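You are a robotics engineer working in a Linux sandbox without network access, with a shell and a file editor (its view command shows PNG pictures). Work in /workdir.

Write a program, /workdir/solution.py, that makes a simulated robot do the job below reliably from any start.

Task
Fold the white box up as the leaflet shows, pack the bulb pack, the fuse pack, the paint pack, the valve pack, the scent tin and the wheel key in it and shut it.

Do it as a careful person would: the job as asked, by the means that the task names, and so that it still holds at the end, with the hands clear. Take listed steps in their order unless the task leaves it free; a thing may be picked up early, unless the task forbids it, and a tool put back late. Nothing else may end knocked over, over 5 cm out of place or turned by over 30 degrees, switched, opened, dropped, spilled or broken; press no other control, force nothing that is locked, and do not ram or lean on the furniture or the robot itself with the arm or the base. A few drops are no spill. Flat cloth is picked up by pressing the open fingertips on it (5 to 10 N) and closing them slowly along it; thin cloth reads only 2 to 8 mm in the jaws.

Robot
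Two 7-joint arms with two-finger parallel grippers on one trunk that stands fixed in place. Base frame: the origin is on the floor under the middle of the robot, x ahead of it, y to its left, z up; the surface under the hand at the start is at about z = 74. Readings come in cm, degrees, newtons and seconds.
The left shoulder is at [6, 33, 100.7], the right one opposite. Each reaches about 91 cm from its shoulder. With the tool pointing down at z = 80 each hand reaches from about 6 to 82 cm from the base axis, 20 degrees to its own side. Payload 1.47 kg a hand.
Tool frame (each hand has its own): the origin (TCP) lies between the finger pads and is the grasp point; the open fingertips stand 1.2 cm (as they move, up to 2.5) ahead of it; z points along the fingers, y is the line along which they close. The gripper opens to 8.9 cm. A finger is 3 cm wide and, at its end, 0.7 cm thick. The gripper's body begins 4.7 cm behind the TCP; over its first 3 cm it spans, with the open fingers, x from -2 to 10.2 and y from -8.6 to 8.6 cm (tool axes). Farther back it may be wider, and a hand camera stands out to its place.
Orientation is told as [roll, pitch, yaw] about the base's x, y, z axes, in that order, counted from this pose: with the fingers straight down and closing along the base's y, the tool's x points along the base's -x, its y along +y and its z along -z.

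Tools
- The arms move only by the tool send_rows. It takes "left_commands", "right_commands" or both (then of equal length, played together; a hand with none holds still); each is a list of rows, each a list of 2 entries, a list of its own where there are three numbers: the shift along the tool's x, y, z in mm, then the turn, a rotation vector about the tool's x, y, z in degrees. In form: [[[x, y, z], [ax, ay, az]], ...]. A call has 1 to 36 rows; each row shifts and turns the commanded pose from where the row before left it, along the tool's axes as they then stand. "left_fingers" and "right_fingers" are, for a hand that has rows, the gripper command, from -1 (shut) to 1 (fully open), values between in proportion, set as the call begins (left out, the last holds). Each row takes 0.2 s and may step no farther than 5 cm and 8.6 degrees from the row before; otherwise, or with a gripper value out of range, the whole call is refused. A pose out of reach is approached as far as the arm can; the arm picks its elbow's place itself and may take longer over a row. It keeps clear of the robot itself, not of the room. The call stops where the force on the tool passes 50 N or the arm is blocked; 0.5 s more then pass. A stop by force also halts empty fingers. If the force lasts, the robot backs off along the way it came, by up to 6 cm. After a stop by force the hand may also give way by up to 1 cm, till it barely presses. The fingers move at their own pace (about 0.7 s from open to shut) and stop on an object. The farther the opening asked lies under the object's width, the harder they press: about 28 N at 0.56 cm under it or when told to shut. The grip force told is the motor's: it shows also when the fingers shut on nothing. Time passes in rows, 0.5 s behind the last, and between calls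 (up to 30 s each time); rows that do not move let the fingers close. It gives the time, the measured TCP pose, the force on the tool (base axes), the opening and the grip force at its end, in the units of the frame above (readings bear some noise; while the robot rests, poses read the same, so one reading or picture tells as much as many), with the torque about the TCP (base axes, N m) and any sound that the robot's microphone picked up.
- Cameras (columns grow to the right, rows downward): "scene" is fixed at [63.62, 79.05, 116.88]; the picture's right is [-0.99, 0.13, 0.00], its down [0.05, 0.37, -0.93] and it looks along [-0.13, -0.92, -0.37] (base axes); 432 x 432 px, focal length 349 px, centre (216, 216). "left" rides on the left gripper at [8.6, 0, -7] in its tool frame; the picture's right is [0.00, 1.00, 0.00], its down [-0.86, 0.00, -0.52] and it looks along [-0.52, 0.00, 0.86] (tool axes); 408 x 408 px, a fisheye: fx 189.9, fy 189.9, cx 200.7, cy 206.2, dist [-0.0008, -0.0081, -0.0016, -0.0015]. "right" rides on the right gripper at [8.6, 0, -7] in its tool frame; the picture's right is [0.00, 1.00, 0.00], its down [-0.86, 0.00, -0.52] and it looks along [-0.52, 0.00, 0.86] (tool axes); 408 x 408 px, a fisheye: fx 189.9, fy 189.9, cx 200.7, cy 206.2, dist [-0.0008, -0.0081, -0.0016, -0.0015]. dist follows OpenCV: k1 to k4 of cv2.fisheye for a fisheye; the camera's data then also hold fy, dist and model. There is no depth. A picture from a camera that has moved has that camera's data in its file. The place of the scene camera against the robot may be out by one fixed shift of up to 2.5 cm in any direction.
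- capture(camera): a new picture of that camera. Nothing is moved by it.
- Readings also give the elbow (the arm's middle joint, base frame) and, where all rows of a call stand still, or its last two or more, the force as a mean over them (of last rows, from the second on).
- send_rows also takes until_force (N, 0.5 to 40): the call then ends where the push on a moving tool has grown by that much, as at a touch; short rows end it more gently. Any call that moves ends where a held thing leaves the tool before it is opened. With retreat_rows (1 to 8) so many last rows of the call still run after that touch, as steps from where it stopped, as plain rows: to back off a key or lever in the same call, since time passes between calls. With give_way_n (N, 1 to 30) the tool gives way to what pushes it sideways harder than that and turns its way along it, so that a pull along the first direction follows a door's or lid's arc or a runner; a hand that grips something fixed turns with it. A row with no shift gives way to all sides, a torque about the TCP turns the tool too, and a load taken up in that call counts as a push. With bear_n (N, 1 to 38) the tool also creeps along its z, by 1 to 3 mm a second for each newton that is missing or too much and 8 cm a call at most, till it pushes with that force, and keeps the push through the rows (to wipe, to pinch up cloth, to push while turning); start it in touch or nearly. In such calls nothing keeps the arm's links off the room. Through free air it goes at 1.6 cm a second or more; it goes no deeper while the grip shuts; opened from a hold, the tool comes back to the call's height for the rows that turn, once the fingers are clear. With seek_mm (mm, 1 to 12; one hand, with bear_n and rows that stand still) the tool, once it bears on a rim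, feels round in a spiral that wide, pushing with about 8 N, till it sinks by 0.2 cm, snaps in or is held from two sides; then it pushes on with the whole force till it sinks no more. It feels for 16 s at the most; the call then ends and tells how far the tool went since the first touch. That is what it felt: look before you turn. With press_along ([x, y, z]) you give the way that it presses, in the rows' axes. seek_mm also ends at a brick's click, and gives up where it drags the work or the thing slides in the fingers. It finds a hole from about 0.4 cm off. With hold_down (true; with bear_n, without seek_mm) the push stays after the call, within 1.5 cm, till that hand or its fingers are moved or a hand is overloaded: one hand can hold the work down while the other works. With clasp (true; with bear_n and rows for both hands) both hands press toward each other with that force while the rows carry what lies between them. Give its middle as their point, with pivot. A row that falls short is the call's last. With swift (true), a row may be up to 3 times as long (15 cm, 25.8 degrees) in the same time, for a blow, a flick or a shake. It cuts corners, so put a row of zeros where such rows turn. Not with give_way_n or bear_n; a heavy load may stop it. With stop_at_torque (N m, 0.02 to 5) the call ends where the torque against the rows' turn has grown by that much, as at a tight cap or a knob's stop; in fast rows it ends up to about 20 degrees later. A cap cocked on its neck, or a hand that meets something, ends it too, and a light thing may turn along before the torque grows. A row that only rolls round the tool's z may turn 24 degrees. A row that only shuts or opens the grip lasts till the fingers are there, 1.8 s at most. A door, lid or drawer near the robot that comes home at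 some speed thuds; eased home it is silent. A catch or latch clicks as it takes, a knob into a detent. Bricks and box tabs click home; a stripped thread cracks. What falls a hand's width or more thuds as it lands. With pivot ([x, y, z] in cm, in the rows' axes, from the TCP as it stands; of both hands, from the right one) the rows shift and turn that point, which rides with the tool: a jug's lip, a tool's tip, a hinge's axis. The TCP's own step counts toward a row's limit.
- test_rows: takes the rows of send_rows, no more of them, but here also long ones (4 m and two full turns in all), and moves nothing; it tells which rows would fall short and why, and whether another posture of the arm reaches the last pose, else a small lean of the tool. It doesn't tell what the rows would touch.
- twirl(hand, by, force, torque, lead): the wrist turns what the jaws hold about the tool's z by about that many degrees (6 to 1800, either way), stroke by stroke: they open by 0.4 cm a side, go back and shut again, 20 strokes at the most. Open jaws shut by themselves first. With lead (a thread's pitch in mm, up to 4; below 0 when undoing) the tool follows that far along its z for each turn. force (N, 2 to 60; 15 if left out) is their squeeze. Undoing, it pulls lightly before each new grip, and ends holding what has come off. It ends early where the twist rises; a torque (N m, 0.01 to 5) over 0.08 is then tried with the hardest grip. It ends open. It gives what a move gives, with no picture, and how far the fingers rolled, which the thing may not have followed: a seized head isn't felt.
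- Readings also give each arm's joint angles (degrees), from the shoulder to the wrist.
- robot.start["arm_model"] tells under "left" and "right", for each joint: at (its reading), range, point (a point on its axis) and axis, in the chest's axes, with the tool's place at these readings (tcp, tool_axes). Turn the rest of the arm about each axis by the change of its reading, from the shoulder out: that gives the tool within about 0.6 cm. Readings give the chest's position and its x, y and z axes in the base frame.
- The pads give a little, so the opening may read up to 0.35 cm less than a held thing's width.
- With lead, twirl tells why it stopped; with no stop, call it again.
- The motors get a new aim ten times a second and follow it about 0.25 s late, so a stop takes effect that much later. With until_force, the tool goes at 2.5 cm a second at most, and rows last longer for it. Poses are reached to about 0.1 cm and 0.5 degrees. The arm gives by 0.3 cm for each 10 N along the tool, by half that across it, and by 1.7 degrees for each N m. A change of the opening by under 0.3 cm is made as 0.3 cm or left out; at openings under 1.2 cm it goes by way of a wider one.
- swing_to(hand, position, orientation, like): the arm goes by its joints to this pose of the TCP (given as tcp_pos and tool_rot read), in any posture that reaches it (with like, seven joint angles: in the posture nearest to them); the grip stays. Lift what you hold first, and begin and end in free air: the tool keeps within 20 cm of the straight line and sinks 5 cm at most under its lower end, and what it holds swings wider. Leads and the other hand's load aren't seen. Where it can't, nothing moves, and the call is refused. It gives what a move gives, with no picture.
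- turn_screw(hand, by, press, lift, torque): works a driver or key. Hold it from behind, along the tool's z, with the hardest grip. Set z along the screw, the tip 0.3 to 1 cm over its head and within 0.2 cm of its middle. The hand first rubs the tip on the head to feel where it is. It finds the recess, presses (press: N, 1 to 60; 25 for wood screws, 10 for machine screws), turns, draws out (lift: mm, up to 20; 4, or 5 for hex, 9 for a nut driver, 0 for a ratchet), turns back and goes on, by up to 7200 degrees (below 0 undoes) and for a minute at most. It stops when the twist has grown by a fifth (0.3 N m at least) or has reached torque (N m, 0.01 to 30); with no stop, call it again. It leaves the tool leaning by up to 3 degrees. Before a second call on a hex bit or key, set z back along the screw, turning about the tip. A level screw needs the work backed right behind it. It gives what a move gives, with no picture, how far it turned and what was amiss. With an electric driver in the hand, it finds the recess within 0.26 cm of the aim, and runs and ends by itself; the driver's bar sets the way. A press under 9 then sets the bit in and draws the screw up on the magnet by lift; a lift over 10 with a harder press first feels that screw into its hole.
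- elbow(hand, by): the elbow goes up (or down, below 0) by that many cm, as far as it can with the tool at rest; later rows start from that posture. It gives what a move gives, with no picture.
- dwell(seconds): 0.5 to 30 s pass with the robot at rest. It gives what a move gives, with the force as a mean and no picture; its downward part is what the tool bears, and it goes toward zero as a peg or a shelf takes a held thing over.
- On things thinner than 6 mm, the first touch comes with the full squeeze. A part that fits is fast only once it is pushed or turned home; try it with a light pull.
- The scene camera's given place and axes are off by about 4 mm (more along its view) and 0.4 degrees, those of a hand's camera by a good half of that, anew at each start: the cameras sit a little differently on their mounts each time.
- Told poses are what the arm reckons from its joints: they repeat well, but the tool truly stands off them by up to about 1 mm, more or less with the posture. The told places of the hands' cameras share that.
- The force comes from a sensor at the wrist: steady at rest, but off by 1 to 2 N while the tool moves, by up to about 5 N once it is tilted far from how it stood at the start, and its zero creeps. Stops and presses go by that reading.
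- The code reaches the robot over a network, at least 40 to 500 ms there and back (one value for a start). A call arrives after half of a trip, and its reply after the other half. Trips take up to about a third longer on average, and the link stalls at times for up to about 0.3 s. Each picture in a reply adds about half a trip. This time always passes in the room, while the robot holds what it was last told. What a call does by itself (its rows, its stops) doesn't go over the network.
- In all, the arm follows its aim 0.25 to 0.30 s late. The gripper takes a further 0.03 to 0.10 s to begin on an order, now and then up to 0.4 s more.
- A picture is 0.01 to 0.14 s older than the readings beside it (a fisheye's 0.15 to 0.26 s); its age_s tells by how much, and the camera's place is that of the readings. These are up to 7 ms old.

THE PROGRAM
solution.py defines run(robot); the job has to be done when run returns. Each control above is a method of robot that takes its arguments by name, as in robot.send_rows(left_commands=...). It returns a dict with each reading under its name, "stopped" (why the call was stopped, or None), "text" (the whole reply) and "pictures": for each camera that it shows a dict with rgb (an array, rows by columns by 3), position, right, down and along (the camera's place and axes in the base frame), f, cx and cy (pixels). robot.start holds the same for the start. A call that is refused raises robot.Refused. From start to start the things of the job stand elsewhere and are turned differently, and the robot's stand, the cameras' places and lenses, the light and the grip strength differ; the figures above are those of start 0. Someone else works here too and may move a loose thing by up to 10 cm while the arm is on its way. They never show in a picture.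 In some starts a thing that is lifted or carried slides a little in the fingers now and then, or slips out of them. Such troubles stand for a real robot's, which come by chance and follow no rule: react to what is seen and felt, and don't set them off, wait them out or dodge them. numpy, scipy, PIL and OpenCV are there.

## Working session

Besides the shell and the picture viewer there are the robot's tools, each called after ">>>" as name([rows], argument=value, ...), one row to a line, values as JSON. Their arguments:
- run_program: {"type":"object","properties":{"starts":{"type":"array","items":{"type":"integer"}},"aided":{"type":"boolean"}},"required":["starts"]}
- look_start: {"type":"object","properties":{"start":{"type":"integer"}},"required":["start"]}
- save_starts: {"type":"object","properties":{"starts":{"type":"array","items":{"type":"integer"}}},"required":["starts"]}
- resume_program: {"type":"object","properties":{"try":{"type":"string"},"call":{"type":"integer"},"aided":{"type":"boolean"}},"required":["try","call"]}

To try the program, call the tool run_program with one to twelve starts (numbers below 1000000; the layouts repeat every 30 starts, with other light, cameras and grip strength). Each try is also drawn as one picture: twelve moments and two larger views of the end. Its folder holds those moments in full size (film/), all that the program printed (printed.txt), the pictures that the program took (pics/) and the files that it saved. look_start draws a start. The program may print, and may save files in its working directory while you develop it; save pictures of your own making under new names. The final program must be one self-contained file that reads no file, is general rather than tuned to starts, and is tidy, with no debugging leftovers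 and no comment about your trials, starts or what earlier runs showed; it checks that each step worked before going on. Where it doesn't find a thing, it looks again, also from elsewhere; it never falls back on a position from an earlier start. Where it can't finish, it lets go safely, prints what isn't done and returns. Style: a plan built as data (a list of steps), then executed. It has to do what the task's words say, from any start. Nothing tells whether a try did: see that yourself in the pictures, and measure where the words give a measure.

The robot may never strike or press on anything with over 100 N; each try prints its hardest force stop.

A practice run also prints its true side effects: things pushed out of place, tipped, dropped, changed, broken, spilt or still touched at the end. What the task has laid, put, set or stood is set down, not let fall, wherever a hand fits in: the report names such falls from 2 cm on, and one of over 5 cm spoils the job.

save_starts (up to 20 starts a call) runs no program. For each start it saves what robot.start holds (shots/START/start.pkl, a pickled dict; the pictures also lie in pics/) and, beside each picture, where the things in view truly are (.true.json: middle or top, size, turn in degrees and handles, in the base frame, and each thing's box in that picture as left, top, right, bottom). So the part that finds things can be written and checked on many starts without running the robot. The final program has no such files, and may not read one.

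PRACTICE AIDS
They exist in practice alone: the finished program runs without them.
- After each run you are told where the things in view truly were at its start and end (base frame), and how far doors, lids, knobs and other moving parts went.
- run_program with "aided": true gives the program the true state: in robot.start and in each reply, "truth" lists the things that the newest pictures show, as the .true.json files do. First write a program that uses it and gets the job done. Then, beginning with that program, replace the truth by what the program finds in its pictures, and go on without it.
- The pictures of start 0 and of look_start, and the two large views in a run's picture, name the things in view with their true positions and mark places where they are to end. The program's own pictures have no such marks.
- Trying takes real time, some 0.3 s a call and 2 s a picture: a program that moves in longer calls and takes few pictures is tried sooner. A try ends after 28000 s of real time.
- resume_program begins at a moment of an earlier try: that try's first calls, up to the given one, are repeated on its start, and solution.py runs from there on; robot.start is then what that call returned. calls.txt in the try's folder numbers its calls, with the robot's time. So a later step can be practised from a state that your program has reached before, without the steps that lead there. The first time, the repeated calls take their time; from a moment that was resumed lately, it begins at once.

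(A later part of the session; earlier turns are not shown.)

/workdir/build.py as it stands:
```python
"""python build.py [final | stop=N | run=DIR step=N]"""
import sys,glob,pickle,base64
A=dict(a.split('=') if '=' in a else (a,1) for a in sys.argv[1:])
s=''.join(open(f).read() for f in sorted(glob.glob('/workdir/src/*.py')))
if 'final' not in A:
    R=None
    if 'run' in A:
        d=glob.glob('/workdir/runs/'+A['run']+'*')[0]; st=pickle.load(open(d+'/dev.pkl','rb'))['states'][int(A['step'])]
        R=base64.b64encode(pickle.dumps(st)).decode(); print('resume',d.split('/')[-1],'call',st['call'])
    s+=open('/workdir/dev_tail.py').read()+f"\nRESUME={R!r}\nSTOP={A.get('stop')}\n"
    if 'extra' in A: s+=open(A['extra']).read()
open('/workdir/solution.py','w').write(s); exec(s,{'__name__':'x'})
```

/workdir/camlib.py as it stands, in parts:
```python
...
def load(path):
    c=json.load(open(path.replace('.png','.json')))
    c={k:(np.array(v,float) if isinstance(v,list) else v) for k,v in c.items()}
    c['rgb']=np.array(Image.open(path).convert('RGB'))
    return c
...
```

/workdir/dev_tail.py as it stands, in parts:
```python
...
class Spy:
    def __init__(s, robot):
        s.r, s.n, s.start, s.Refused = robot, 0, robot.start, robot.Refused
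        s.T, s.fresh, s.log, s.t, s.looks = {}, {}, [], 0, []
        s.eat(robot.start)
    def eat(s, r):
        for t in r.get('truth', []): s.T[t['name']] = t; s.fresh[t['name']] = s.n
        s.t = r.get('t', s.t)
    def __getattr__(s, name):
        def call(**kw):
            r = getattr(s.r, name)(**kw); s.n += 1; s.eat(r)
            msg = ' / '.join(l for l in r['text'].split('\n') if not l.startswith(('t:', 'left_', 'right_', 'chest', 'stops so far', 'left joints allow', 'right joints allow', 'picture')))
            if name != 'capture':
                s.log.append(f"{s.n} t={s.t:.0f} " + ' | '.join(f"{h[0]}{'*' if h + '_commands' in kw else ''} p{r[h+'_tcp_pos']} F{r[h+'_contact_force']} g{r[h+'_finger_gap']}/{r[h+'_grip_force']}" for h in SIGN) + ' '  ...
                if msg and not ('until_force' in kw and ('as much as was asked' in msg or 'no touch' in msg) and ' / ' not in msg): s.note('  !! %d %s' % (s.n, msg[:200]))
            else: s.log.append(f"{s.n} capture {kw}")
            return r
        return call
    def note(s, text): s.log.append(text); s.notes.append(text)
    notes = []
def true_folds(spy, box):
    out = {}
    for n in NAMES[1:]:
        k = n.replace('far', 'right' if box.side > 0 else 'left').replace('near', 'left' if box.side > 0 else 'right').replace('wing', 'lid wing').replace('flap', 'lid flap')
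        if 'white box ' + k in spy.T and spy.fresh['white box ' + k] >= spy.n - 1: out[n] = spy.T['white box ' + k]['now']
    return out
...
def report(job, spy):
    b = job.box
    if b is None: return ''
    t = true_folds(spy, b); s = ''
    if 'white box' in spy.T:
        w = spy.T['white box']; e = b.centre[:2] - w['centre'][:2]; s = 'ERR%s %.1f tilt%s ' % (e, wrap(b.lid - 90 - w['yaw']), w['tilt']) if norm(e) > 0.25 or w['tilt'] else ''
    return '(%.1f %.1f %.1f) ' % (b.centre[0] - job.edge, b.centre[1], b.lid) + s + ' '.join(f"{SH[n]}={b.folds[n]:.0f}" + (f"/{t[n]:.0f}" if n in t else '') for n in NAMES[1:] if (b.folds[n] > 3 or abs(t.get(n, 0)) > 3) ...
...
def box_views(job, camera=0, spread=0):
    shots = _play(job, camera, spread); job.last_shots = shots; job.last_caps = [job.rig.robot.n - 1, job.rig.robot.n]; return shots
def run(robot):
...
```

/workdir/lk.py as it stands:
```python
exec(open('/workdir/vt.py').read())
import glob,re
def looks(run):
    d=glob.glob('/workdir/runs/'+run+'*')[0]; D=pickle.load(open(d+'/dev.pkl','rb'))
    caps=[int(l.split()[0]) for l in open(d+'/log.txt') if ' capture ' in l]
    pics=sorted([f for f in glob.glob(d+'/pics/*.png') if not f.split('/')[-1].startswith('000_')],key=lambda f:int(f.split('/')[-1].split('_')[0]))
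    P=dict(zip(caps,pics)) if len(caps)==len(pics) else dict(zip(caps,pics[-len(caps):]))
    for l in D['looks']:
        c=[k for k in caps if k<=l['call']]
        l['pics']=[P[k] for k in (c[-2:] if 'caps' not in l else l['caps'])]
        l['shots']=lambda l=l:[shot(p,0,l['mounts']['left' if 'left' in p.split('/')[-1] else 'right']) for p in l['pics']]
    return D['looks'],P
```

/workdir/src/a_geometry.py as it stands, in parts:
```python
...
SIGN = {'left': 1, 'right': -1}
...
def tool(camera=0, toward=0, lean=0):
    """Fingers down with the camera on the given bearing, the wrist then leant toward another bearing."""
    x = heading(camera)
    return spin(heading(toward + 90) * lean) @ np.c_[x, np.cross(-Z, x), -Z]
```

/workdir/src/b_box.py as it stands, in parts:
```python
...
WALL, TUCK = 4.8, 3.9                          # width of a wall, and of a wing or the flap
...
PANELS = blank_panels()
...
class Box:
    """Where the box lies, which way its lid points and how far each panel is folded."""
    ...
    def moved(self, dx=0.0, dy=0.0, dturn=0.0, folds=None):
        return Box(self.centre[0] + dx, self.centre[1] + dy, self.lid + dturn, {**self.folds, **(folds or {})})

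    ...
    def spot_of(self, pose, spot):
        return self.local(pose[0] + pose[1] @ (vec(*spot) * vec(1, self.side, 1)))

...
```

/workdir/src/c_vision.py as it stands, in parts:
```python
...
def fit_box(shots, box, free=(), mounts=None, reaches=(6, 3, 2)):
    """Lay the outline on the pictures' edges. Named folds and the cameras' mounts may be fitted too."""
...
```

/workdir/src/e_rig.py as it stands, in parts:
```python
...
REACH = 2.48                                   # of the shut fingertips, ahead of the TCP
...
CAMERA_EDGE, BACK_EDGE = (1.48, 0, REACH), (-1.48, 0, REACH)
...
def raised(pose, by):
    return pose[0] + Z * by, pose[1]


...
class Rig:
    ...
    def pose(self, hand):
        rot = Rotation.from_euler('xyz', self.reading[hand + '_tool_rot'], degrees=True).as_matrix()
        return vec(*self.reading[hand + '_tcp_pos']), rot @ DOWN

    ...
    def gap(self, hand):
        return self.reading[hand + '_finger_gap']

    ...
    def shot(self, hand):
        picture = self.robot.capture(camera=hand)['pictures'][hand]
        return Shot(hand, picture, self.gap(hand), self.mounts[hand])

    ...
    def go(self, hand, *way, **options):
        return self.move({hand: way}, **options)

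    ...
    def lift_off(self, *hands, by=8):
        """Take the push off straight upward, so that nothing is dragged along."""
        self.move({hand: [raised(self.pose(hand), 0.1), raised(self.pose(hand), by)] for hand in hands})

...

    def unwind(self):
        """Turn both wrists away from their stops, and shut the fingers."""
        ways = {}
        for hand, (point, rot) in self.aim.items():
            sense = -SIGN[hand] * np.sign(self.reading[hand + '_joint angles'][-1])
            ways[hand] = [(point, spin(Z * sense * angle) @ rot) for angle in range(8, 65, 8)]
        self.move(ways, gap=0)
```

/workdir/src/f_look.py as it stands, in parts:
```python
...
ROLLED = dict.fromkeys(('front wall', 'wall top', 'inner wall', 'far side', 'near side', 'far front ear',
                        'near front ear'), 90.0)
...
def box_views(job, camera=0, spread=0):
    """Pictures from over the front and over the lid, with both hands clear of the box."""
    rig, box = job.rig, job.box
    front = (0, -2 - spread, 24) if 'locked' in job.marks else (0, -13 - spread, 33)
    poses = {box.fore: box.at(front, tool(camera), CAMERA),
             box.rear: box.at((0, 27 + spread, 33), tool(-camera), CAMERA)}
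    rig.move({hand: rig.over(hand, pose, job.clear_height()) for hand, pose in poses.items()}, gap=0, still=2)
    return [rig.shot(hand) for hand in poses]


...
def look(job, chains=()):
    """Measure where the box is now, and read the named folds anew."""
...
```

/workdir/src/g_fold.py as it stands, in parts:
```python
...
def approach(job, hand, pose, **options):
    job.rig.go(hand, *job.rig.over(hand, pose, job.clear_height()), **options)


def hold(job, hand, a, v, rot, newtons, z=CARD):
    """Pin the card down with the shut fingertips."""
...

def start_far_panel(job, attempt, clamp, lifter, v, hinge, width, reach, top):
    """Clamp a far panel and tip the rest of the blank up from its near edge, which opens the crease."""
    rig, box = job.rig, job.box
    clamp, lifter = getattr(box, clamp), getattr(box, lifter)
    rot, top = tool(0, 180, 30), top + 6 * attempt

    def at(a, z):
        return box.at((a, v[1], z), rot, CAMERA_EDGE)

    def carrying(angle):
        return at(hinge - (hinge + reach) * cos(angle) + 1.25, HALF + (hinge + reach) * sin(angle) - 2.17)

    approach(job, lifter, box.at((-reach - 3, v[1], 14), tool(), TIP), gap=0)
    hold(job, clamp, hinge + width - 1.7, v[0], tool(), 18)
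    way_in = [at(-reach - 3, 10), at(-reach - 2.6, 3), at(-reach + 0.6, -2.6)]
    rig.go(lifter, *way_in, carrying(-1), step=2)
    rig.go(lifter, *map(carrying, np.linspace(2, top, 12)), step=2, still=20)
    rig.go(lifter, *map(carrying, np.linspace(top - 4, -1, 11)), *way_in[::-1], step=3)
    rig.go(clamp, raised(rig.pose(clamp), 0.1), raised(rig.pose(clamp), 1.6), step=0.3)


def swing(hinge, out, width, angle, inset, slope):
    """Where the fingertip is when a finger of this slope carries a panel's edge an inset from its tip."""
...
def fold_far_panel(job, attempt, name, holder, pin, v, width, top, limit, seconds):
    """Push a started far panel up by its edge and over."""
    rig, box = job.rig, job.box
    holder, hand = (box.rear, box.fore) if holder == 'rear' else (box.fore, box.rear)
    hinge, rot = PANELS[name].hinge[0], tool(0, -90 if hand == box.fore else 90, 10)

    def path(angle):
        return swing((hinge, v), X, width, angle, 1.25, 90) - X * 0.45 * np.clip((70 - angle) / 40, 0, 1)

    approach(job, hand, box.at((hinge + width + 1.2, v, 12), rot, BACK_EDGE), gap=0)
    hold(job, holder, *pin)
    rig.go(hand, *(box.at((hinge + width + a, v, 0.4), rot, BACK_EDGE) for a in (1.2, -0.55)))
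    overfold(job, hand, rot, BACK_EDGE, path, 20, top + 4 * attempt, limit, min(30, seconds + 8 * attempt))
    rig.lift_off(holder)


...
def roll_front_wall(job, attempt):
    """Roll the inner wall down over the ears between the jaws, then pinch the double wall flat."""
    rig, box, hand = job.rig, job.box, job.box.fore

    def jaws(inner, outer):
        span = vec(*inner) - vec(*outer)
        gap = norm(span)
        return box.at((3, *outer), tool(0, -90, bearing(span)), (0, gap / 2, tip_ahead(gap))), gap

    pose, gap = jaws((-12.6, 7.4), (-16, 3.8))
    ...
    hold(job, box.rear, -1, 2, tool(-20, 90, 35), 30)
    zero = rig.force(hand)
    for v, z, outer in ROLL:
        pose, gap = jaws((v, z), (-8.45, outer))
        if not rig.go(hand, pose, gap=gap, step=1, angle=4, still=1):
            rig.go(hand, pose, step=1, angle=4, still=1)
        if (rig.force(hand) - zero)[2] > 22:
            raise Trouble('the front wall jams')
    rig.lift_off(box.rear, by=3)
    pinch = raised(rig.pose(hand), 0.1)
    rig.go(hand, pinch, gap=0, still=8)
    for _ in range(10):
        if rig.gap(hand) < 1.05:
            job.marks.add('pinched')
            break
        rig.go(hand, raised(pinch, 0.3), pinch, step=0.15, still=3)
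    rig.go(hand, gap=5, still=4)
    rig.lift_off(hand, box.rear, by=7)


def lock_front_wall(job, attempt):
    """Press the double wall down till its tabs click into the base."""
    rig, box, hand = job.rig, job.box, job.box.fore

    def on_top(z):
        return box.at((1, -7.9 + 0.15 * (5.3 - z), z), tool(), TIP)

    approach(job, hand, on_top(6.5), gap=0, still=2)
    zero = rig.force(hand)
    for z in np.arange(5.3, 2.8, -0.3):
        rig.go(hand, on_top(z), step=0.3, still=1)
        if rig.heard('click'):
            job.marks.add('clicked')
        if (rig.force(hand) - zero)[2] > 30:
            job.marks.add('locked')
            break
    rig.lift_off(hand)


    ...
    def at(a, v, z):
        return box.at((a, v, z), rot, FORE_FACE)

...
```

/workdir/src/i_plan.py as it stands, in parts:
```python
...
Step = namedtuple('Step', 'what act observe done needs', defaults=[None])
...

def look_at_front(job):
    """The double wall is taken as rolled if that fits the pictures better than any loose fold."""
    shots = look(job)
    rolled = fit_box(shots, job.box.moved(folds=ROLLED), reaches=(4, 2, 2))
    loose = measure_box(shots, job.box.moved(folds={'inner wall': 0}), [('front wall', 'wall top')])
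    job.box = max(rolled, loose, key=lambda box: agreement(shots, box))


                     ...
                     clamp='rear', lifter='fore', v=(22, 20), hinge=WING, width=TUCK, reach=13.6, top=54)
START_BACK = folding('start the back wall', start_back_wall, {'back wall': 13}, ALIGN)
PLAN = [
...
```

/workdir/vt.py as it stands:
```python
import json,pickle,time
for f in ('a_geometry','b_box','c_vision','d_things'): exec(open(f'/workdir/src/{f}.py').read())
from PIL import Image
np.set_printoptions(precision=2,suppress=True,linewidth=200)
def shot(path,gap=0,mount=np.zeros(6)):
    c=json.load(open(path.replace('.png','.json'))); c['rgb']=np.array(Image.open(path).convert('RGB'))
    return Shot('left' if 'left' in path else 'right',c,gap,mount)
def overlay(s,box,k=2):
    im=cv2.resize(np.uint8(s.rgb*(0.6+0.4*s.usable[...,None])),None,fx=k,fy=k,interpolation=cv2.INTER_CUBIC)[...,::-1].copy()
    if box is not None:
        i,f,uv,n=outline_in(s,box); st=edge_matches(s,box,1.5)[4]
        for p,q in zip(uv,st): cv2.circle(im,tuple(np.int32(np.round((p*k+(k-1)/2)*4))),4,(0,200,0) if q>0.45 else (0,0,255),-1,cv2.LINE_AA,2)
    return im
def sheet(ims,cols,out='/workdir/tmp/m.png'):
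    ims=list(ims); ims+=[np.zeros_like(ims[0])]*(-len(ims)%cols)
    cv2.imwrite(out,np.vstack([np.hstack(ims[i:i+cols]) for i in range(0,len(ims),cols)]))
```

```bash
cd /workdir && grep -A10 -- '--- 8 raise the front wall #0' runs/049_start0/log.txt | cut -c1-150; grep -A36 -- '--- 9 .* #0' runs/049_start28/log.txt | cut -c1-150; grep -A20 -- '--- 9 .* #0' runs/049_start0/log.txt | cut -c1-150
```

```text
--- 8 raise the front wall #0
228 t=542 l p[33.65, 18.01, 99.96] F[0.0, -0.4, -0.4] g0.0/22.3 | r* p[32.77, -32.38, 87.99] F[-0.7, -0.5, 0.6] g0.0/23.2 
229 t=546 l* p[42.32, -6.39, 83.01] F[0.0, -0.6, -0.2] g0.0/22.1 | r p[32.77, -32.38, 87.98] F[-0.6, -0.6, 0.4] g0.0/22.5 
230 t=549 l* p[42.34, -6.45, 76.82] F[-0.1, -0.3, 0.7] g0.0/22.0 | r p[32.77, -32.38, 87.98] F[-0.8, -0.4, 0.6] g0.0/22.7 stopped in row 2 (left hand)
231 t=551 l* p[42.35, -6.4, 76.64] F[-0.7, -1.5, 19.9] g0.0/22.2 | r p[32.74, -32.38, 87.99] F[-0.4, -0.6, 0.7] g0.0/23.0 
232 t=552 l* p[42.35, -6.38, 76.63] F[-0.8, -1.3, 28.0] g0.0/22.2 | r p[32.74, -32.38, 87.99] F[-0.4, -0.5, 0.7] g0.0/22.3 
233 t=554 l p[42.35, -6.38, 76.62] F[-0.9, -1.2, 28.4] g0.0/22.0 | r* p[32.72, -30.59, 73.9] F[-0.3, -0.4, 0.8] g0.0/23.0 
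234 t=556 l p[42.42, -6.27, 76.76] F[-0.4, 1.0, 3.4] g0.0/22.6 | r* p[32.8, -25.84, 73.89] F[-0.2, -0.8, 0.8] g0.0/23.0 stopped in row 6 (right hand):
  !! 234 stopped in row 6 (right hand): the force on the tool passed its limit at 50 N (the readings are from after the stop); the commanded pose is n
  TROUBLE at 234: the arm was stopped: stopped in row 6 (right hand): the force on the tool passed its limit at 50 N (the readings are from after the 
235 t=558 l p[42.44, -6.32, 76.74] F[0.3, 0.2, 3.3] g0.0/22.3 | r* p[32.72, -32.21, 85.95] F[-0.4, -0.4, 0.2] g0.0/22.4 
--- 9 roll the front wall over the ears #0
181 t=442 l p[39.0, 18.1, 99.93] F[-0.4, 0.6, 0.0] g0.0/15.9 | r* p[49.79, -25.18, 81.11] F[0.1, -0.3, -0.1] g4.98/0.2 
182 t=446 l* p[47.28, -6.39, 83.09] F[-0.2, 0.2, 0.2] g0.0/16.1 | r p[49.8, -25.23, 81.14] F[0.0, -0.5, 0.0] g4.98/0.1 
183 t=449 l* p[47.28, -6.43, 76.81] F[-0.3, 0.5, 0.4] g0.0/16.4 | r p[49.79, -25.22, 81.14] F[0.0, -0.5, 0.0] g4.98/0.1 stopped in row 2 (left hand): 
184 t=451 l* p[47.29, -6.41, 76.6] F[0.0, -0.6, 18.5] g0.0/16.5 | r p[49.77, -25.22, 81.15] F[0.0, -0.5, -0.1] g4.98/0.1 
185 t=452 l* p[47.28, -6.39, 76.58] F[-0.8, 0.1, 27.8] g0.0/16.2 | r p[49.76, -25.22, 81.16] F[0.0, -0.5, -0.2] g4.98/0.0 
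186 t=454 l p[47.28, -6.39, 76.58] F[-0.5, 0.0, 27.6] g0.0/16.2 | r* p[49.98, -17.62, 81.17] F[-0.6, -3.5, 1.8] g5.05/1.2 
187 t=456 l p[47.28, -6.39, 76.58] F[-0.5, 0.2, 27.7] g0.0/16.1 | r* p[49.99, -16.87, 80.99] F[0.9, -1.2, 2.6] g4.75/0.5 
188 t=457 l p[47.28, -6.39, 76.58] F[-0.5, -0.1, 27.4] g0.0/15.9 | r* p[49.97, -16.47, 80.56] F[0.6, -0.7, 3.1] g4.52/0.7 
189 t=459 l p[47.28, -6.37, 76.75] F[-1.1, 1.4, 3.0] g0.0/16.1 | r* p[49.99, -16.2, 80.21] F[0.1, -0.7, 2.1] g4.14/0.3 stopped in row 3 (right hand): 
  !! 189 stopped in row 3 (right hand): the held thing left the tool; the commanded pose is now the measured one
190 t=460 l* p[47.27, -6.32, 76.6] F[-1.8, 0.0, 21.1] g0.0/15.9 | r p[49.99, -16.2, 80.22] F[0.2, -1.0, 2.4] g4.14/0.0 
191 t=462 l* p[47.27, -6.31, 76.58] F[-1.9, 1.4, 28.9] g0.0/16.1 | r p[49.99, -16.19, 80.23] F[0.9, -1.2, 2.3] g4.14/0.2 
192 t=463 l p[47.27, -6.31, 76.58] F[-1.7, 1.6, 28.6] g0.0/16.7 | r* p[49.96, -16.01, 80.08] F[1.3, -2.0, 3.1] g4.22/0.9 
193 t=464 l p[47.27, -6.31, 76.58] F[-1.7, 1.4, 28.8] g0.0/16.0 | r* p[49.96, -15.86, 79.79] F[0.6, -2.2, 5.3] g3.8/2.0 
194 t=465 l p[47.27, -6.31, 76.58] F[-1.5, 1.0, 28.6] g0.0/16.1 | r* p[49.98, -15.78, 79.2] F[1.5, -1.0, 5.6] g3.5/1.4 
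195 t=467 l p[47.26, -6.3, 76.72] F[-1.5, 1.2, 3.5] g0.0/16.8 | r* p[49.9, -15.87, 78.24] F[0.7, -0.7, 0.3] g3.27/3.7 stopped in row 2 (right hand): t
  !! 195 stopped in row 2 (right hand): the held thing left the tool; the commanded pose is now the measured one
196 t=468 l* p[47.22, -6.29, 76.59] F[-1.5, -0.3, 21.0] g0.0/15.9 | r p[49.91, -15.88, 78.24] F[-0.1, -0.4, 0.1] g3.27/2.8 
197 t=469 l* p[47.22, -6.27, 76.58] F[-1.6, 1.3, 29.1] g0.0/16.5 | r p[49.91, -15.88, 78.24] F[0.3, -0.4, 0.0] g3.27/3.5 
198 t=470 l p[47.22, -6.27, 76.58] F[-1.4, 1.1, 29.1] g0.0/16.5 | r* p[49.91, -15.9, 78.22] F[-1.2, -0.4, 3.5] g3.23/2.9 
199 t=471 l p[47.22, -6.27, 76.58] F[-1.4, 1.1, 28.9] g0.0/16.2 | r* p[49.98, -16.16, 77.91] F[-0.2, -0.6, 5.4] g2.74/3.1 
200 t=472 l* p[47.24, -6.29, 79.41] F[-0.4, 0.0, 0.0] g0.0/16.6 | r p[50.02, -16.19, 77.86] F[-0.1, -0.4, 4.5] g2.7/2.5 
201 t=475 l p[47.25, -6.3, 79.4] F[-0.3, 0.0, 0.1] g0.0/16.4 | r* p[50.11, -16.19, 77.95] F[0.2, -0.6, 0.7] g2.24/18.8 
202 t=477 l p[47.25, -6.3, 79.4] F[-0.2, 0.1, -0.1] g0.0/16.6 | r* p[50.11, -16.18, 77.96] F[0.5, -0.5, 1.2] g2.24/18.8 
203 t=479 l p[47.25, -6.3, 79.4] F[-0.3, 0.1, 0.0] g0.0/16.4 | r* p[50.09, -16.18, 77.97] F[0.0, -0.5, 0.4] g2.24/18.7 
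204 t=481 l p[47.25, -6.3, 79.4] F[-0.4, 0.1, 0.1] g0.0/16.4 | r* p[50.1, -16.17, 77.96] F[0.1, -0.5, 0.6] g2.2/17.8 
205 t=483 l p[47.25, -6.3, 79.4] F[-0.3, 0.2, -0.1] g0.0/16.4 | r* p[50.08, -16.18, 77.97] F[0.3, -0.5, 0.9] g2.2/17.7 
206 t=485 l p[47.25, -6.3, 79.4] F[-0.3, 0.1, 0.1] g0.0/16.1 | r* p[50.09, -16.18, 77.97] F[0.4, -0.4, 0.8] g2.17/17.4 
207 t=487 l p[47.25, -6.3, 79.4] F[-0.4, 0.1, 0.0] g0.0/15.9 | r* p[50.11, -16.17, 77.96] F[0.5, -0.4, 0.9] g2.17/17.4 
208 t=489 l p[47.25, -6.3, 79.4] F[-0.1, -0.1, 0.0] g0.0/16.6 | r* p[50.09, -16.18, 77.98] F[-0.1, -0.5, 1.2] g2.09/19.2 
209 t=491 l p[47.25, -6.3, 79.4] F[-0.2, 0.1, 0.1] g0.0/16.0 | r* p[50.12, -16.18, 78.0] F[0.6, -0.6, 0.9] g1.98/16.6 
210 t=493 l p[47.25, -6.3, 79.4] F[-0.3, 0.1, 0.1] g0.0/16.8 | r* p[50.1, -16.18, 78.0] F[0.5, -0.2, 1.2] g1.94/16.7 
211 t=495 l p[47.25, -6.3, 79.4] F[-0.3, 0.1, 0.0] g0.0/16.3 | r* p[50.09, -16.18, 78.0] F[0.7, -0.3, 1.2] g1.86/16.0 
212 t=497 l p[47.25, -6.3, 79.4] F[-0.3, 0.1, 0.2] g0.0/16.4 | r* p[50.1, -16.18, 77.96] F[0.1, 0.0, 1.0] g5.02/0.4 
213 t=499 l* p[47.24, -6.31, 86.13] F[0.0, 0.0, -0.1] g0.0/16.4 | r* p[50.11, -16.21, 84.89] F[0.3, -0.6, -0.2] g5.02/0.0 
214 t=502 l* p[39.16, 18.16, 99.91] F[-0.5, 0.4, 0.2] g0.0/16.1 | r* p[38.1, -21.81, 99.93] F[0.3, -0.5, -0.1] g0.0/16.1 
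--- 9 roll the front wall over the ears #0
253 t=612 l p[33.54, 18.14, 99.99] F[-0.1, -0.5, -0.3] g0.0/21.9 | r* p[44.95, -24.84, 81.08] F[-0.2, -0.7, 0.7] g4.97/0.0 
254 t=615 l* p[42.32, -6.18, 83.08] F[-0.1, -0.6, -0.2] g0.0/22.2 | r p[44.96, -24.87, 81.09] F[-0.1, -0.8, 0.8] g4.97/0.0 
255 t=619 l* p[42.37, -6.22, 76.82] F[0.1, -0.8, 1.5] g0.0/22.1 | r p[44.96, -24.87, 81.09] F[-0.2, -0.9, 0.7] g4.97/0.0 stopped in row 2 (left hand):
256 t=620 l* p[42.37, -6.19, 76.63] F[0.7, -2.6, 19.9] g0.0/22.1 | r p[44.94, -24.88, 81.1] F[-0.3, -1.0, 0.6] g4.97/0.0 
257 t=621 l* p[42.37, -6.18, 76.62] F[-0.3, -0.8, 27.4] g0.0/21.9 | r p[44.93, -24.87, 81.1] F[-0.3, -1.0, 0.8] g4.97/0.0 
258 t=624 l p[42.37, -6.17, 76.61] F[-0.3, -0.7, 27.6] g0.0/21.8 | r* p[45.0, -17.3, 81.14] F[-0.2, -3.8, 2.7] g5.0/1.5 
259 t=626 l p[42.37, -6.17, 76.61] F[-0.5, -0.7, 27.8] g0.0/22.1 | r* p[45.01, -16.47, 80.89] F[-0.4, -2.4, 2.4] g4.61/0.1 
260 t=627 l p[42.37, -6.17, 76.61] F[0.0, -1.3, 27.1] g0.0/22.0 | r* p[44.99, -16.09, 80.5] F[-0.3, -1.2, 3.9] g4.36/1.2 
261 t=629 l p[42.37, -6.17, 76.61] F[-0.1, -0.7, 27.4] g0.0/22.1 | r* p[45.0, -15.85, 79.99] F[-0.5, 0.0, 3.8] g4.12/0.7 
262 t=630 l p[42.37, -6.17, 76.61] F[-0.2, -1.1, 27.4] g0.0/22.1 | r* p[45.0, -15.6, 79.71] F[-0.7, -0.3, 5.7] g3.67/2.1 
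263 t=631 l p[42.37, -6.17, 76.62] F[-0.1, -1.1, 27.2] g0.0/21.9 | r* p[45.07, -15.59, 79.11] F[-1.1, -0.9, 7.4] g3.24/1.6 
264 t=632 l p[42.37, -6.17, 76.61] F[-0.2, -0.9, 27.4] g0.0/22.3 | r* p[45.08, -15.63, 78.17] F[1.2, 1.1, 4.6] g3.24/1.5 
265 t=634 l p[42.37, -6.17, 76.61] F[-0.2, -0.8, 27.4] g0.0/22.1 | r* p[45.05, -15.89, 77.75] F[0.4, 1.5, 4.3] g2.68/1.6 
266 t=635 l* p[42.24, -6.04, 79.48] F[-0.2, -0.5, -0.2] g0.0/22.6 | r p[45.04, -15.92, 77.65] F[-0.6, 0.0, 4.7] g2.72/2.5 
267 t=638 l p[42.26, -6.07, 79.51] F[-0.2, -0.5, -0.3] g0.0/22.3 | r* p[45.04, -15.9, 77.7] F[0.2, -1.3, 2.5] g1.67/19.3 
268 t=640 l p[42.26, -6.07, 79.51] F[-0.2, -0.5, -0.2] g0.0/22.6 | r* p[45.03, -16.05, 77.66] F[-0.3, -0.8, 0.6] g0.92/28.6 
269 t=642 l p[42.26, -6.07, 79.51] F[-0.2, -0.5, -0.3] g0.0/22.4 | r* p[45.02, -16.03, 77.57] F[0.1, -0.9, 0.5] g4.97/0.0 
270 t=643 l* p[42.11, -5.95, 86.38] F[-0.6, -0.5, -0.4] g0.0/22.4 | r* p[45.06, -16.18, 84.45] F[0.1, -1.0, 0.8] g4.97/0.0 
271 t=646 l* p[33.77, 18.44, 99.84] F[-0.3, -0.4, -0.4] g0.0/22.9 | r* p[33.36, -21.77, 99.9] F[0.0, -0.7, 0.3] g0.0/22.6 
272 capture {'camera': 'right'}
```

```bash
cd /workdir && python - <<'E'
exec(open('/workdir/lk.py').read())
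Ls,P=looks('049_start28')
l=[l for l in Ls if l['step']==3][0]; s=l['shots'](); b=Box(*l['after'])
print(l['truth'], [k for k in l['T'] if 'white' in k])
ims=[]
for ang in (7,20):
    bb=b.moved(folds={'far side':ang})
    ims.append(np.hstack([overlay(s[0],bb,4)[130:530,150:1000],overlay(s[1],bb,4)[130:530,800:1500]]))
sheet(ims,1)
E
```

```text
{'front wall': 0.9, 'wall top': -0.0, 'inner wall': -0.0, 'lid': 0.0, 'flap': 0.0, 'near side': 1.3, 'near front ear': 0.0, 'near wing': 0.0} ['white box', 'white box inside', 'white box left front ear', 'white box front wall', 'white box left side', 'white box wall top', 'white box inner wall', 'white box left lid wing', 'white box lid flap', 'white box lid', 'white box right front ear', 'white box right side', 'white box right lid wing', 'white box back wall', 'white box left back ear', 'white box right back ear']
```

View /workdir/tmp/m.png

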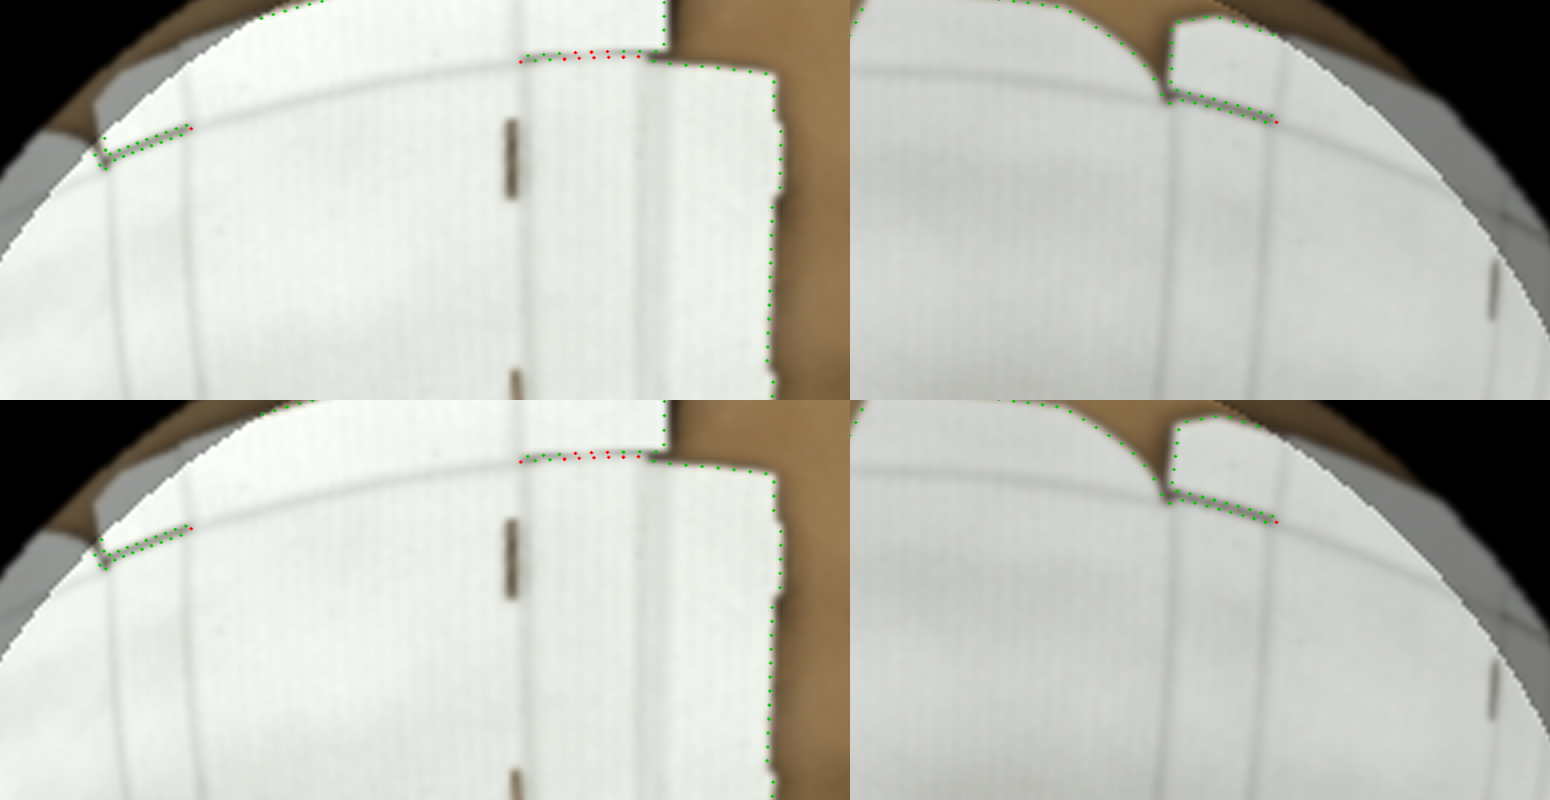

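```bash
cd /workdir && python - <<'E'
p='src/g_fold.py'; s=open(p).read()
a=s.index("    rig.lift_off(box.rear, by=3)\n    pinch"); b=s.index("def lock_front_wall")
s=s[:a]+'''    rig.lift_off(box.rear, by=3)
    pinch_front_wall(job)


def pinch_front_wall(job):
    """Shut the jaws on the double wall, rocking it outward so that its tabs don't stick on the base."""
    rig, box, hand = job.rig, job.box, job.box.fore
    rig.go(hand, raised(rig.pose(hand), 0.1), gap=0, still=8)
    upright = rig.aim[hand]
    for lean in (6, 9, 12, 12, 15, 15):
        if rig.gap(hand) < 1.05:
            break
        spot = (0, rig.gap(hand) / 2, REACH)
        rig.go(hand, box.at(box.spot_of(upright, spot), tool(0, -90, lean), spot), angle=3, still=3)
        rig.go(hand, upright, angle=3, still=2)
    rig.go(hand, gap=5, still=4)
    rig.lift_off(hand, box.rear, by=7)


'''+s[b:]
s=s.replace('''    """Roll the inner wall down over the ears between the jaws, then pinch the double wall flat."""''','''    """Roll the inner wall down over the ears between the jaws."""''')
s=s.replace('''def start_far_panel(job, attempt, clamp, lifter, v, hinge, width, reach, top):''','''def start_far_panel(job, attempt, name, clamp, lifter, v, width, reach, top):''')
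s=s.replace('''    rot, top = tool(0, 180, 30), top + 6 * attempt
''','''    rot, hinge = tool(0, 180, 30), PANELS[name].hinge[0]
''')
s=s.replace('''    rig.go(clamp, raised(rig.pose(clamp), 0.1), raised(rig.pose(clamp), 1.6), step=0.3)
''','''    rig.go(clamp, raised(rig.pose(clamp), 0.1), raised(rig.pose(clamp), 1.6), step=0.3)
    job.box = box.moved(folds={name: 0.4 * top})
    job.marks.add(name + ' started')
''')
s=s.replace('''    approach(job, hand, box.at((hinge + width + 1.2, v, 12), rot, BACK_EDGE), gap=0)
    hold(job, holder, *pin)
''','''    approach(job, hand, box.at((hinge + width + 1.2, v, 12), rot, BACK_EDGE), gap=0)
    hold(job, holder, *pin)
    job.marks.discard(name + ' started')
''')
open(p,'w').write(s)

p='src/i_plan.py'; s=open(p).read()
a=s.index("def look_at_front"); b=s.index("START_BACK =")
s=s[:a]+'''def starting(name, **settings):
    """A step that opens a far crease a little. That is too little to be seen; the fold that follows shows it."""
    return Step(f'start the {name}', partial(start_far_panel, name=name, **settings), look,
                lambda job, attempt: name + ' started' in job.marks or job.box.folds[name] > 55, ALIGN)


def look_at_front(job):
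    """The front wall stays upright only when the inner wall is wedged behind it."""
    job.box = job.box.moved(folds={'inner wall': 0})
    shots = look(job, [('front wall', 'wall top')])
    if job.box.folds['front wall'] > 80:
        job.box = fit_box(shots, job.box.moved(folds=ROLLED), reaches=(4, 2, 2))


FIND = Step('find the box and the things', survey, lambda job: None, surveyed)
ALIGN = Step("lay the blank along the table's edge", align, look, aligned)
START_SIDE = starting('far side', clamp='fore', lifter='rear', v=(-1, 3), width=WALL, reach=14.95, top=50)
START_WING = starting('far wing', clamp='rear', lifter='fore', v=(22, 20), width=TUCK, reach=13.6, top=54)
'''+s[b:]
open(p,'w').write(s)

p='src/f_look.py'; s=open(p).read()
s=s.replace("front = (0, -2 - spread, 24) if 'locked' in job.marks else (0, -13 - spread, 33)","front = (3, -2 - spread, 24) if 'locked' in job.marks else (4, -13 - spread, 33)")
s=s.replace("box.at((0, 27 + spread, 33)","box.at((4, 27 + spread, 33)")
s=s.replace('''    return [rig.shot(hand) for hand in poses]
''','''    shots = [rig.shot(hand) for hand in poses]
    rig.raise_elbows()
    return shots
''')
open(p,'w').write(s)

p='src/e_rig.py'; s=open(p).read()
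s=s.replace('''    def unwind(self):''','''    def raise_elbows(self):
        """The elbows sink over many moves; left low, they bring the shoulders to their stops."""
        for hand in SIGN:
            if self.reading[hand + '_elbow'][2] < 122:
                with suppress(self.robot.Refused):
                    self.reading = self.robot.elbow(hand=hand, by=30)

    def unwind(self):''')
open(p,'w').write(s)

p='dev_tail.py'; s=open(p).read()
s=s.replace('''g{r[h+'_finger_gap']}/{r[h+'_grip_force']}" for h in SIGN) + ' ' + msg[:250])''','''g{r[h+'_finger_gap']}/{r[h+'_grip_force']}" for h in SIGN) + ' ' + msg[:250] + ' ## ' + name + ' '.join(f" {h[0]}J{[round(q) for q in r[h + '_joint angles']]} E{[round(q) for q in r[h + '_elbow']]}" for h in SIGN))''')
s=s.replace("job.last_caps = [job.rig.robot.n - 1, job.rig.robot.n]","job.last_caps = job.rig.robot.caps[-2:]")
s=s.replace('''else: s.log.append(f"{s.n} capture {kw}")''','''else: s.log.append(f"{s.n} capture {kw}"); s.caps.append(s.n)''')
s=s.replace("    notes = []\n","    notes = []; caps = []\n")
s=s.replace("spy.fresh['white box ' + k] >= spy.n - 1","spy.fresh['white box ' + k] >= spy.caps[-2]")
s=s.replace("    if b is None: return ''\n","    if b is None: return ''\n")
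open(p,'w').write(s)
E
python - <<'E'
import pickle
s=pickle.load(open('/workdir/shots/14/start.pkl','rb'))
for h in ('left','right'):
    m=s['arm_model'][h]; print(h,[ (j['range']) for j in m['joints']] if 'joints' in m else m.keys())
E
python build.py run=049_start14 step=11 stop=14
```

```text
left dict_keys(['at', 'range', 'point', 'axis', 'slides', 'tcp', 'tool_axes'])
right dict_keys(['at', 'range', 'point', 'axis', 'slides', 'tcp', 'tool_axes'])
resume 049_start14 call 284
```

>>> resume_program(try="049_start14", call=284, aided=true)

```text
start 14: the program ran to its end; ended at 807 s after 72 calls; force stops 0; side effects: none; picture: runs/050_start14/film.png
truly, at the start (base frame, cm): white box middle [50.1, 5.3, 74.1], turned 178.0 degrees; bulb pack middle [66.3, -34.0, 75.7], turned -81.0 degrees; white box inside top [50.1, 5.1, 74.3], turned 178.0 degrees; fuse pack middle [52.0, -43.1, 75.0], turned -97.0 degrees; paint pack middle [40.9, -45.3, 75.3], turned 106.0 degrees; valve pack middle [43.5, 29.8, 75.1], turned -173.0 degrees; scent tin middle [57.1, 46.4, 75.3], turned 168.0 degrees; wheel key middle [37.7, 37.2, 75.8], turned -81.0 degrees; white box right lid wing middle [38.0, -15.3, 74.1], turned to 0.0 degrees (shut 90.0, open 0.0); white box lid middle [49.5, -15.4, 74.1], turned to 0.0 degrees (shut 90.0, open 0.0); white box lid flap middle [49.2, -25.0, 74.1], turned to 0.0 degrees (shut 90.0, open 0.0); white box right front ear middle [37.9, 16.4, 74.1], turned to -0.0 degrees (shut 90.0, open 0.0); white box inner wall middle [50.6, 21.3, 74.1], turned to 0.0 degrees (shut 90.0, open 0.0); white box wall top middle [50.5, 18.6, 74.1], turned to -0.0 degrees (shut 90.0, open 0.0); white box right back ear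 middle [37.3, -4.9, 74.1], turned to 0.0 degrees (shut 90.0, open 0.0); white box back wall middle [49.8, -5.3, 74.1], turned to -0.0 degrees (shut 90.0, open 0.0)
truly, at the end (base frame, cm): white box middle [37.5, 8.4, 74.1], turned 180.0 degrees; bulb pack middle [66.3, -34.0, 75.7], turned -81.0 degrees; white box inside top [37.5, 8.2, 74.3], turned 180.0 degrees; fuse pack middle [52.0, -43.1, 75.0], turned -97.0 degrees; paint pack middle [40.9, -45.3, 75.3], turned 106.0 degrees; valve pack middle [46.0, 42.5, 75.1], turned -167.0 degrees; scent tin middle [57.1, 46.4, 75.3], turned 168.0 degrees; wheel key middle [36.1, 42.5, 75.8], turned -73.0 degrees; white box wall top middle [37.5, 16.3, 79.0], turned to 90.0 degrees (shut 90.0, open 0.0); white box right side middle [27.3, 8.4, 76.6], turned to 89.2 degrees (shut 90.0, open 0.0); white box inner wall middle [37.5, 15.9, 76.6], turned to 89.1 degrees (shut 90.0, open 0.0); white box front wall middle [37.5, 16.6, 76.6], turned to 89.4 degrees (shut 90.0, open 0.0); white box right back ear middle [29.9, 0.4, 76.6], turned to 84.4 degrees (shut 90.0, open 0.0); white box left front ear middle [44.7, 16.2, 76.6], turned to 89.6 degrees (shut 90.0, open 0.0); white box left side middle [47.6, 8.4, 76.6], turned to 89.2 degrees (shut 90.0, open 0.0); white box back wall middle [37.4, -2.2, 74.2], turned to 1.1 degrees (shut 90.0, open 0.0)
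truly, parts that move: white box right lid wing turns from 90 (shut) to 0 (open) degrees: 0 at the start, 0 to 149.6 on the way, 89.4 at the end; white box lid turns from 90 (shut) to 0 (open) degrees: 0 at the start, -1.6 to 0 on the way, -0.4 at the end; white box lid flap turns from 90 (shut) to 0 (open) degrees: 0 at the start, 0 to 109.4 on the way, 59.9 at the end; white box right front ear turns from 90 (shut) to 0 (open) degrees: -0 at the start, -4.1 to 137.6 on the way, 89.6 at the end; white box inner wall turns from 90 (shut) to 0 (open) degrees: 0 at the start, 0 to 109 on the way, 89.1 at the end; white box wall top turns from 90 (shut) to 0 (open) degrees: -0 at the start, -0 to 98 on the way, 90 at the end; white box right back ear turns from 90 (shut) to 0 (open) degrees: 0 at the start, -4.1 to 146.6 on the way, 84.4 at the end; white box back wall turns from 90 (shut) to 0 (open) degrees: -0 at the start, -0 to 16 on the way, 1.1 at the end
ALL DONE t=806 troubles 1
```

```bash
cd /workdir; d=$(ls -d runs/050*); cat $d/notes.txt | cut -c1-200; python -c "
import pickle
s=pickle.load(open('/workdir/shots/14/start.pkl','rb'))
for h in ('left','right'): print(s['arm_model'][h]['range'])"; sed 's/^\([0-9]* t=[0-9]*\).*##/\1/' $d/log.txt | head -50 | cut -c1-170
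```

```text
  !! 5 left hand out of reach, approached as far as the arm can: row 1 (row 1: joint 1 at its end (1 is at the shoulder); short by 1.2 cm and 6.0 degrees)
  TROUBLE at 5: a pose is out of reach
  !! 11 left hand out of reach, approached as far as the arm can: row 1
[11 c11 t654] start the far wing ag0.79 (6.3 7.9 269.8) FW=90/89 WT=90/90 IW=90/89 fS=90/89 fFE=90/90 fBE=81 nS=90/89 nFE=90/90 nBE=85/84
[11 c22 t685] start the far wing ag0.79 (6.2 8.0 270.5) fW=17
[11 c39 t729] fold the far wing in ag0.80 (6.1 8.2 270.2) fW=90
  !! 57 right hand out of reach, approached as far as the arm can: row 1
[12 c57 t773] fold the near wing i ag0.80 (6.1 8.3 270.3) nW=116
[13 c72 t806] fold the flap in ag0.77 (6.3 8.4 269.7) FL=59
ALL DONE
[[-175.0, 175.0], [-116.0, 118.0], [-175.0, 175.0], [-3.0, 181.0], [-175.0, 175.0], [-95.0, 178.0], [-175.0, 175.0]]
[[-175.0, 175.0], [-116.0, 118.0], [-175.0, 175.0], [-3.0, 181.0], [-175.0, 175.0], [-95.0, 178.0], [-175.0, 175.0]]
--- 11 start the far wing #0
1 t=638 send_rows lJ[175, -41, -91, 118, -45, 68, 104] E[26, 29, 123]  rJ[155, 59, -141, 144, 33, 88, -4] E[-14, -20, 119]
2 t=641 send_rows lJ[175, -41, -91, 118, -45, 68, 104] E[26, 29, 123]  rJ[148, -22, -123, 125, -26, 45, 43] E[20, -36, 127]
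3 t=644 send_rows lJ[175, -41, -91, 118, -45, 68, 104] E[26, 29, 123]  rJ[155, -31, -131, 125, -38, 39, 50] E[24, -37, 124]
4 t=646 send_rows lJ[175, -41, -91, 118, -45, 68, 104] E[26, 29, 123]  rJ[155, -31, -131, 126, -38, 39, 51] E[24, -37, 124]
5 t=646 send_rows lJ[175, -40, -91, 119, -45, 68, 105] E[25, 29, 123]  rJ[155, -31, -131, 126, -38, 39, 51] E[24, -37, 124]
  !! 5 left hand out of reach, approached as far as the arm can: row 1 (row 1: joint 1 at its end (1 is at the shoulder); short by 1.2 cm and 6.0 degrees)
  TROUBLE at 5: a pose is out of reach
6 t=647 send_rows lJ[175, -41, -91, 119, -45, 68, 104] E[26, 30, 123]  rJ[155, -31, -131, 126, -38, 39, 51] E[24, -37, 124]
7 t=649 send_rows lJ[175, -41, -91, 119, -45, 68, 104] E[26, 30, 123]  rJ[144, -20, -119, 125, -25, 47, 42] E[19, -36, 127]
8 t=652 send_rows lJ[120, -58, -66, 142, -52, 78, 84] E[22, 51, 118]  rJ[154, 48, -140, 141, 29, 81, -2] E[-10, -22, 123]
9 capture {'camera': 'left'}
10 capture {'camera': 'right'}
11 t=654 elbow lJ[70, -22, -27, 146, -12, 54, 51] E[6, 40, 130]  rJ[154, 48, -140, 141, 29, 81, -2] E[-10, -22, 123]
  !! 11 left hand out of reach, approached as far as the arm can: row 1
[11 c11 t654] start the far wing ag0.79 (6.3 7.9 269.8) FW=90/89 WT=90/90 IW=90/89 fS=90/89 fFE=90/90 fBE=81 nS=90/89 nFE=90/90 nBE=85/84
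--- 11 start the far wing #1
12 t=657 send_rows lJ[81, 5, -10, 122, 1, 53, 71] E[8, 25, 129]  rJ[154, 48, -140, 141, 29, 81, -2] E[-10, -22, 123]
13 t=660 send_rows lJ[81, 5, -10, 122, 1, 53, 71] E[8, 25, 129]  rJ[144, -24, -119, 125, -30, 46, 45] E[20, -38, 126]
14 t=663 send_rows lJ[81, 5, -10, 122, 1, 53, 71] E[8, 25, 129]  rJ[153, -32, -129, 126, -40, 40, 51] E[24, -38, 124]
15 t=664 send_rows lJ[81, 5, -10, 122, 1, 53, 71] E[8, 25, 129]  rJ[153, -32, -129, 126, -40, 39, 52] E[24, -38, 124]
16 t=668 send_rows lJ[88, 28, -11, 127, -54, 31, 127] E[8, 15, 124]  rJ[153, -32, -129, 126, -40, 39, 52] E[24, -38, 124]
17 t=675 send_rows lJ[78, 7, -10, 122, -38, 47, 95] E[9, 25, 129]  rJ[153, -32, -129, 126, -40, 40, 52] E[24, -38, 124]
18 t=679 send_rows lJ[90, 9, -5, 129, -42, 47, 116] E[6, 23, 129]  rJ[153, -32, -129, 126, -40, 39, 52] E[24, -38, 124]
19 t=682 send_rows lJ[90, 9, -5, 129, -42, 48, 116] E[6, 23, 129]  rJ[150, -30, -126, 126, -38, 41, 50] E[23, -38, 124]
20 t=685 send_rows lJ[78, -24, -35, 146, -16, 55, 55] E[7, 41, 129]  rJ[76, -45, -37, 141, -26, 79, 53] E[5, -51, 124]
21 capture {'camera': 'left'}
22 capture {'camera': 'right'}
[11 c22 t685] start the far wing ag0.79 (6.2 8.0 270.5) fW=17
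--- 11 fold the far wing in #0
23 t=688 send_rows lJ[78, -24, -35, 146, -16, 55, 55] E[7, 41, 129]  rJ[138, -27, -114, 117, -20, 50, 33] E[21, -40, 126]
24 t=692 send_rows lJ[82, 19, -24, 126, 24, 18, 100] E[10, 19, 127]  rJ[138, -27, -114, 117, -20, 50, 33] E[21, -40, 126]
25 t=695 send_rows lJ[74, 28, -14, 125, 32, 9, 92] E[12, 16, 124]  rJ[138, -27, -114, 117, -20, 50, 33] E[21, -40, 126]
26 t=697 send_rows lJ[73, 28, -12, 126, 33, 7, 91] E[12, 16, 124]  rJ[138, -27, -114, 117, -20, 50, 33] E[21, -40, 126]
27 t=698 send_rows lJ[73, 28, -12, 126, 34, 6, 91] E[12, 16, 124]  rJ[138, -27, -114, 117, -20, 50, 33] E[21, -40, 126]
28 t=699 send_rows lJ[73, 28, -12, 126, 34, 6, 91] E[12, 16, 124]  rJ[148, -36, -129, 123, -34, 34, 41] E[25, -40, 122]
29 t=704 send_rows lJ[73, 28, -12, 126, 34, 6, 91] E[12, 16, 124]  rJ[140, -29, -120, 133, -30, 32, 41] E[21, -40, 125]
30 t=705 send_rows lJ[73, 28, -12, 126, 34, 6, 91] E[12, 16, 124]  rJ[140, -28, -120, 134, -30, 31, 41] E[21, -40, 125]
31 t=706 send_rows lJ[73, 28, -12, 126, 34, 6, 91] E[12, 16, 124]  rJ[140, -28, -120, 134, -30, 31, 41] E[21, -40, 125]
32 t=707 send_rows lJ[73, 28, -12, 126, 34, 6, 91] E[12, 16, 124]  rJ[140, -28, -120, 135, -30, 30, 42] E[21, -40, 125]
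33 t=708 send_rows lJ[73, 28, -12, 126, 34, 6, 91] E[12, 16, 124]  rJ[141, -29, -121, 135, -31, 30, 42] E[22, -40, 125]
34 t=720 dwell lJ[73, 28, -12, 126, 34, 6, 91] E[12, 16, 124]  rJ[141, -29, -121, 135, -31, 30, 42] E[22, -40, 125]
35 t=723 send_rows lJ[73, 28, -12, 126, 34, 6, 91] E[12, 16, 124]  rJ[135, -26, -112, 123, -22, 45, 35] E[20, -40, 126]
36 t=725 send_rows lJ[85, 17, -26, 127, 22, 17, 102] E[10, 20, 127]  rJ[135, -26, -112, 123, -22, 45, 35] E[20, -40, 126]
37 t=729 send_rows lJ[81, -25, -38, 147, -18, 55, 57] E[8, 42, 129]  rJ[74, -44, -36, 141, -25, 78, 51] E[4, -50, 125]
38 capture {'camera': 'left'}
39 capture {'camera': 'right'}
[11 c39 t729] fold the far wing in ag0.80 (6.1 8.2 270.2) fW=90
--- 12 fold the near wing in #0
40 t=732 send_rows lJ[81, -26, -38, 147, -18, 55, 57] E[8, 42, 129]  rJ[88, -56, -12, 181, -48, 59, 109] E[6, -54, 122]
```

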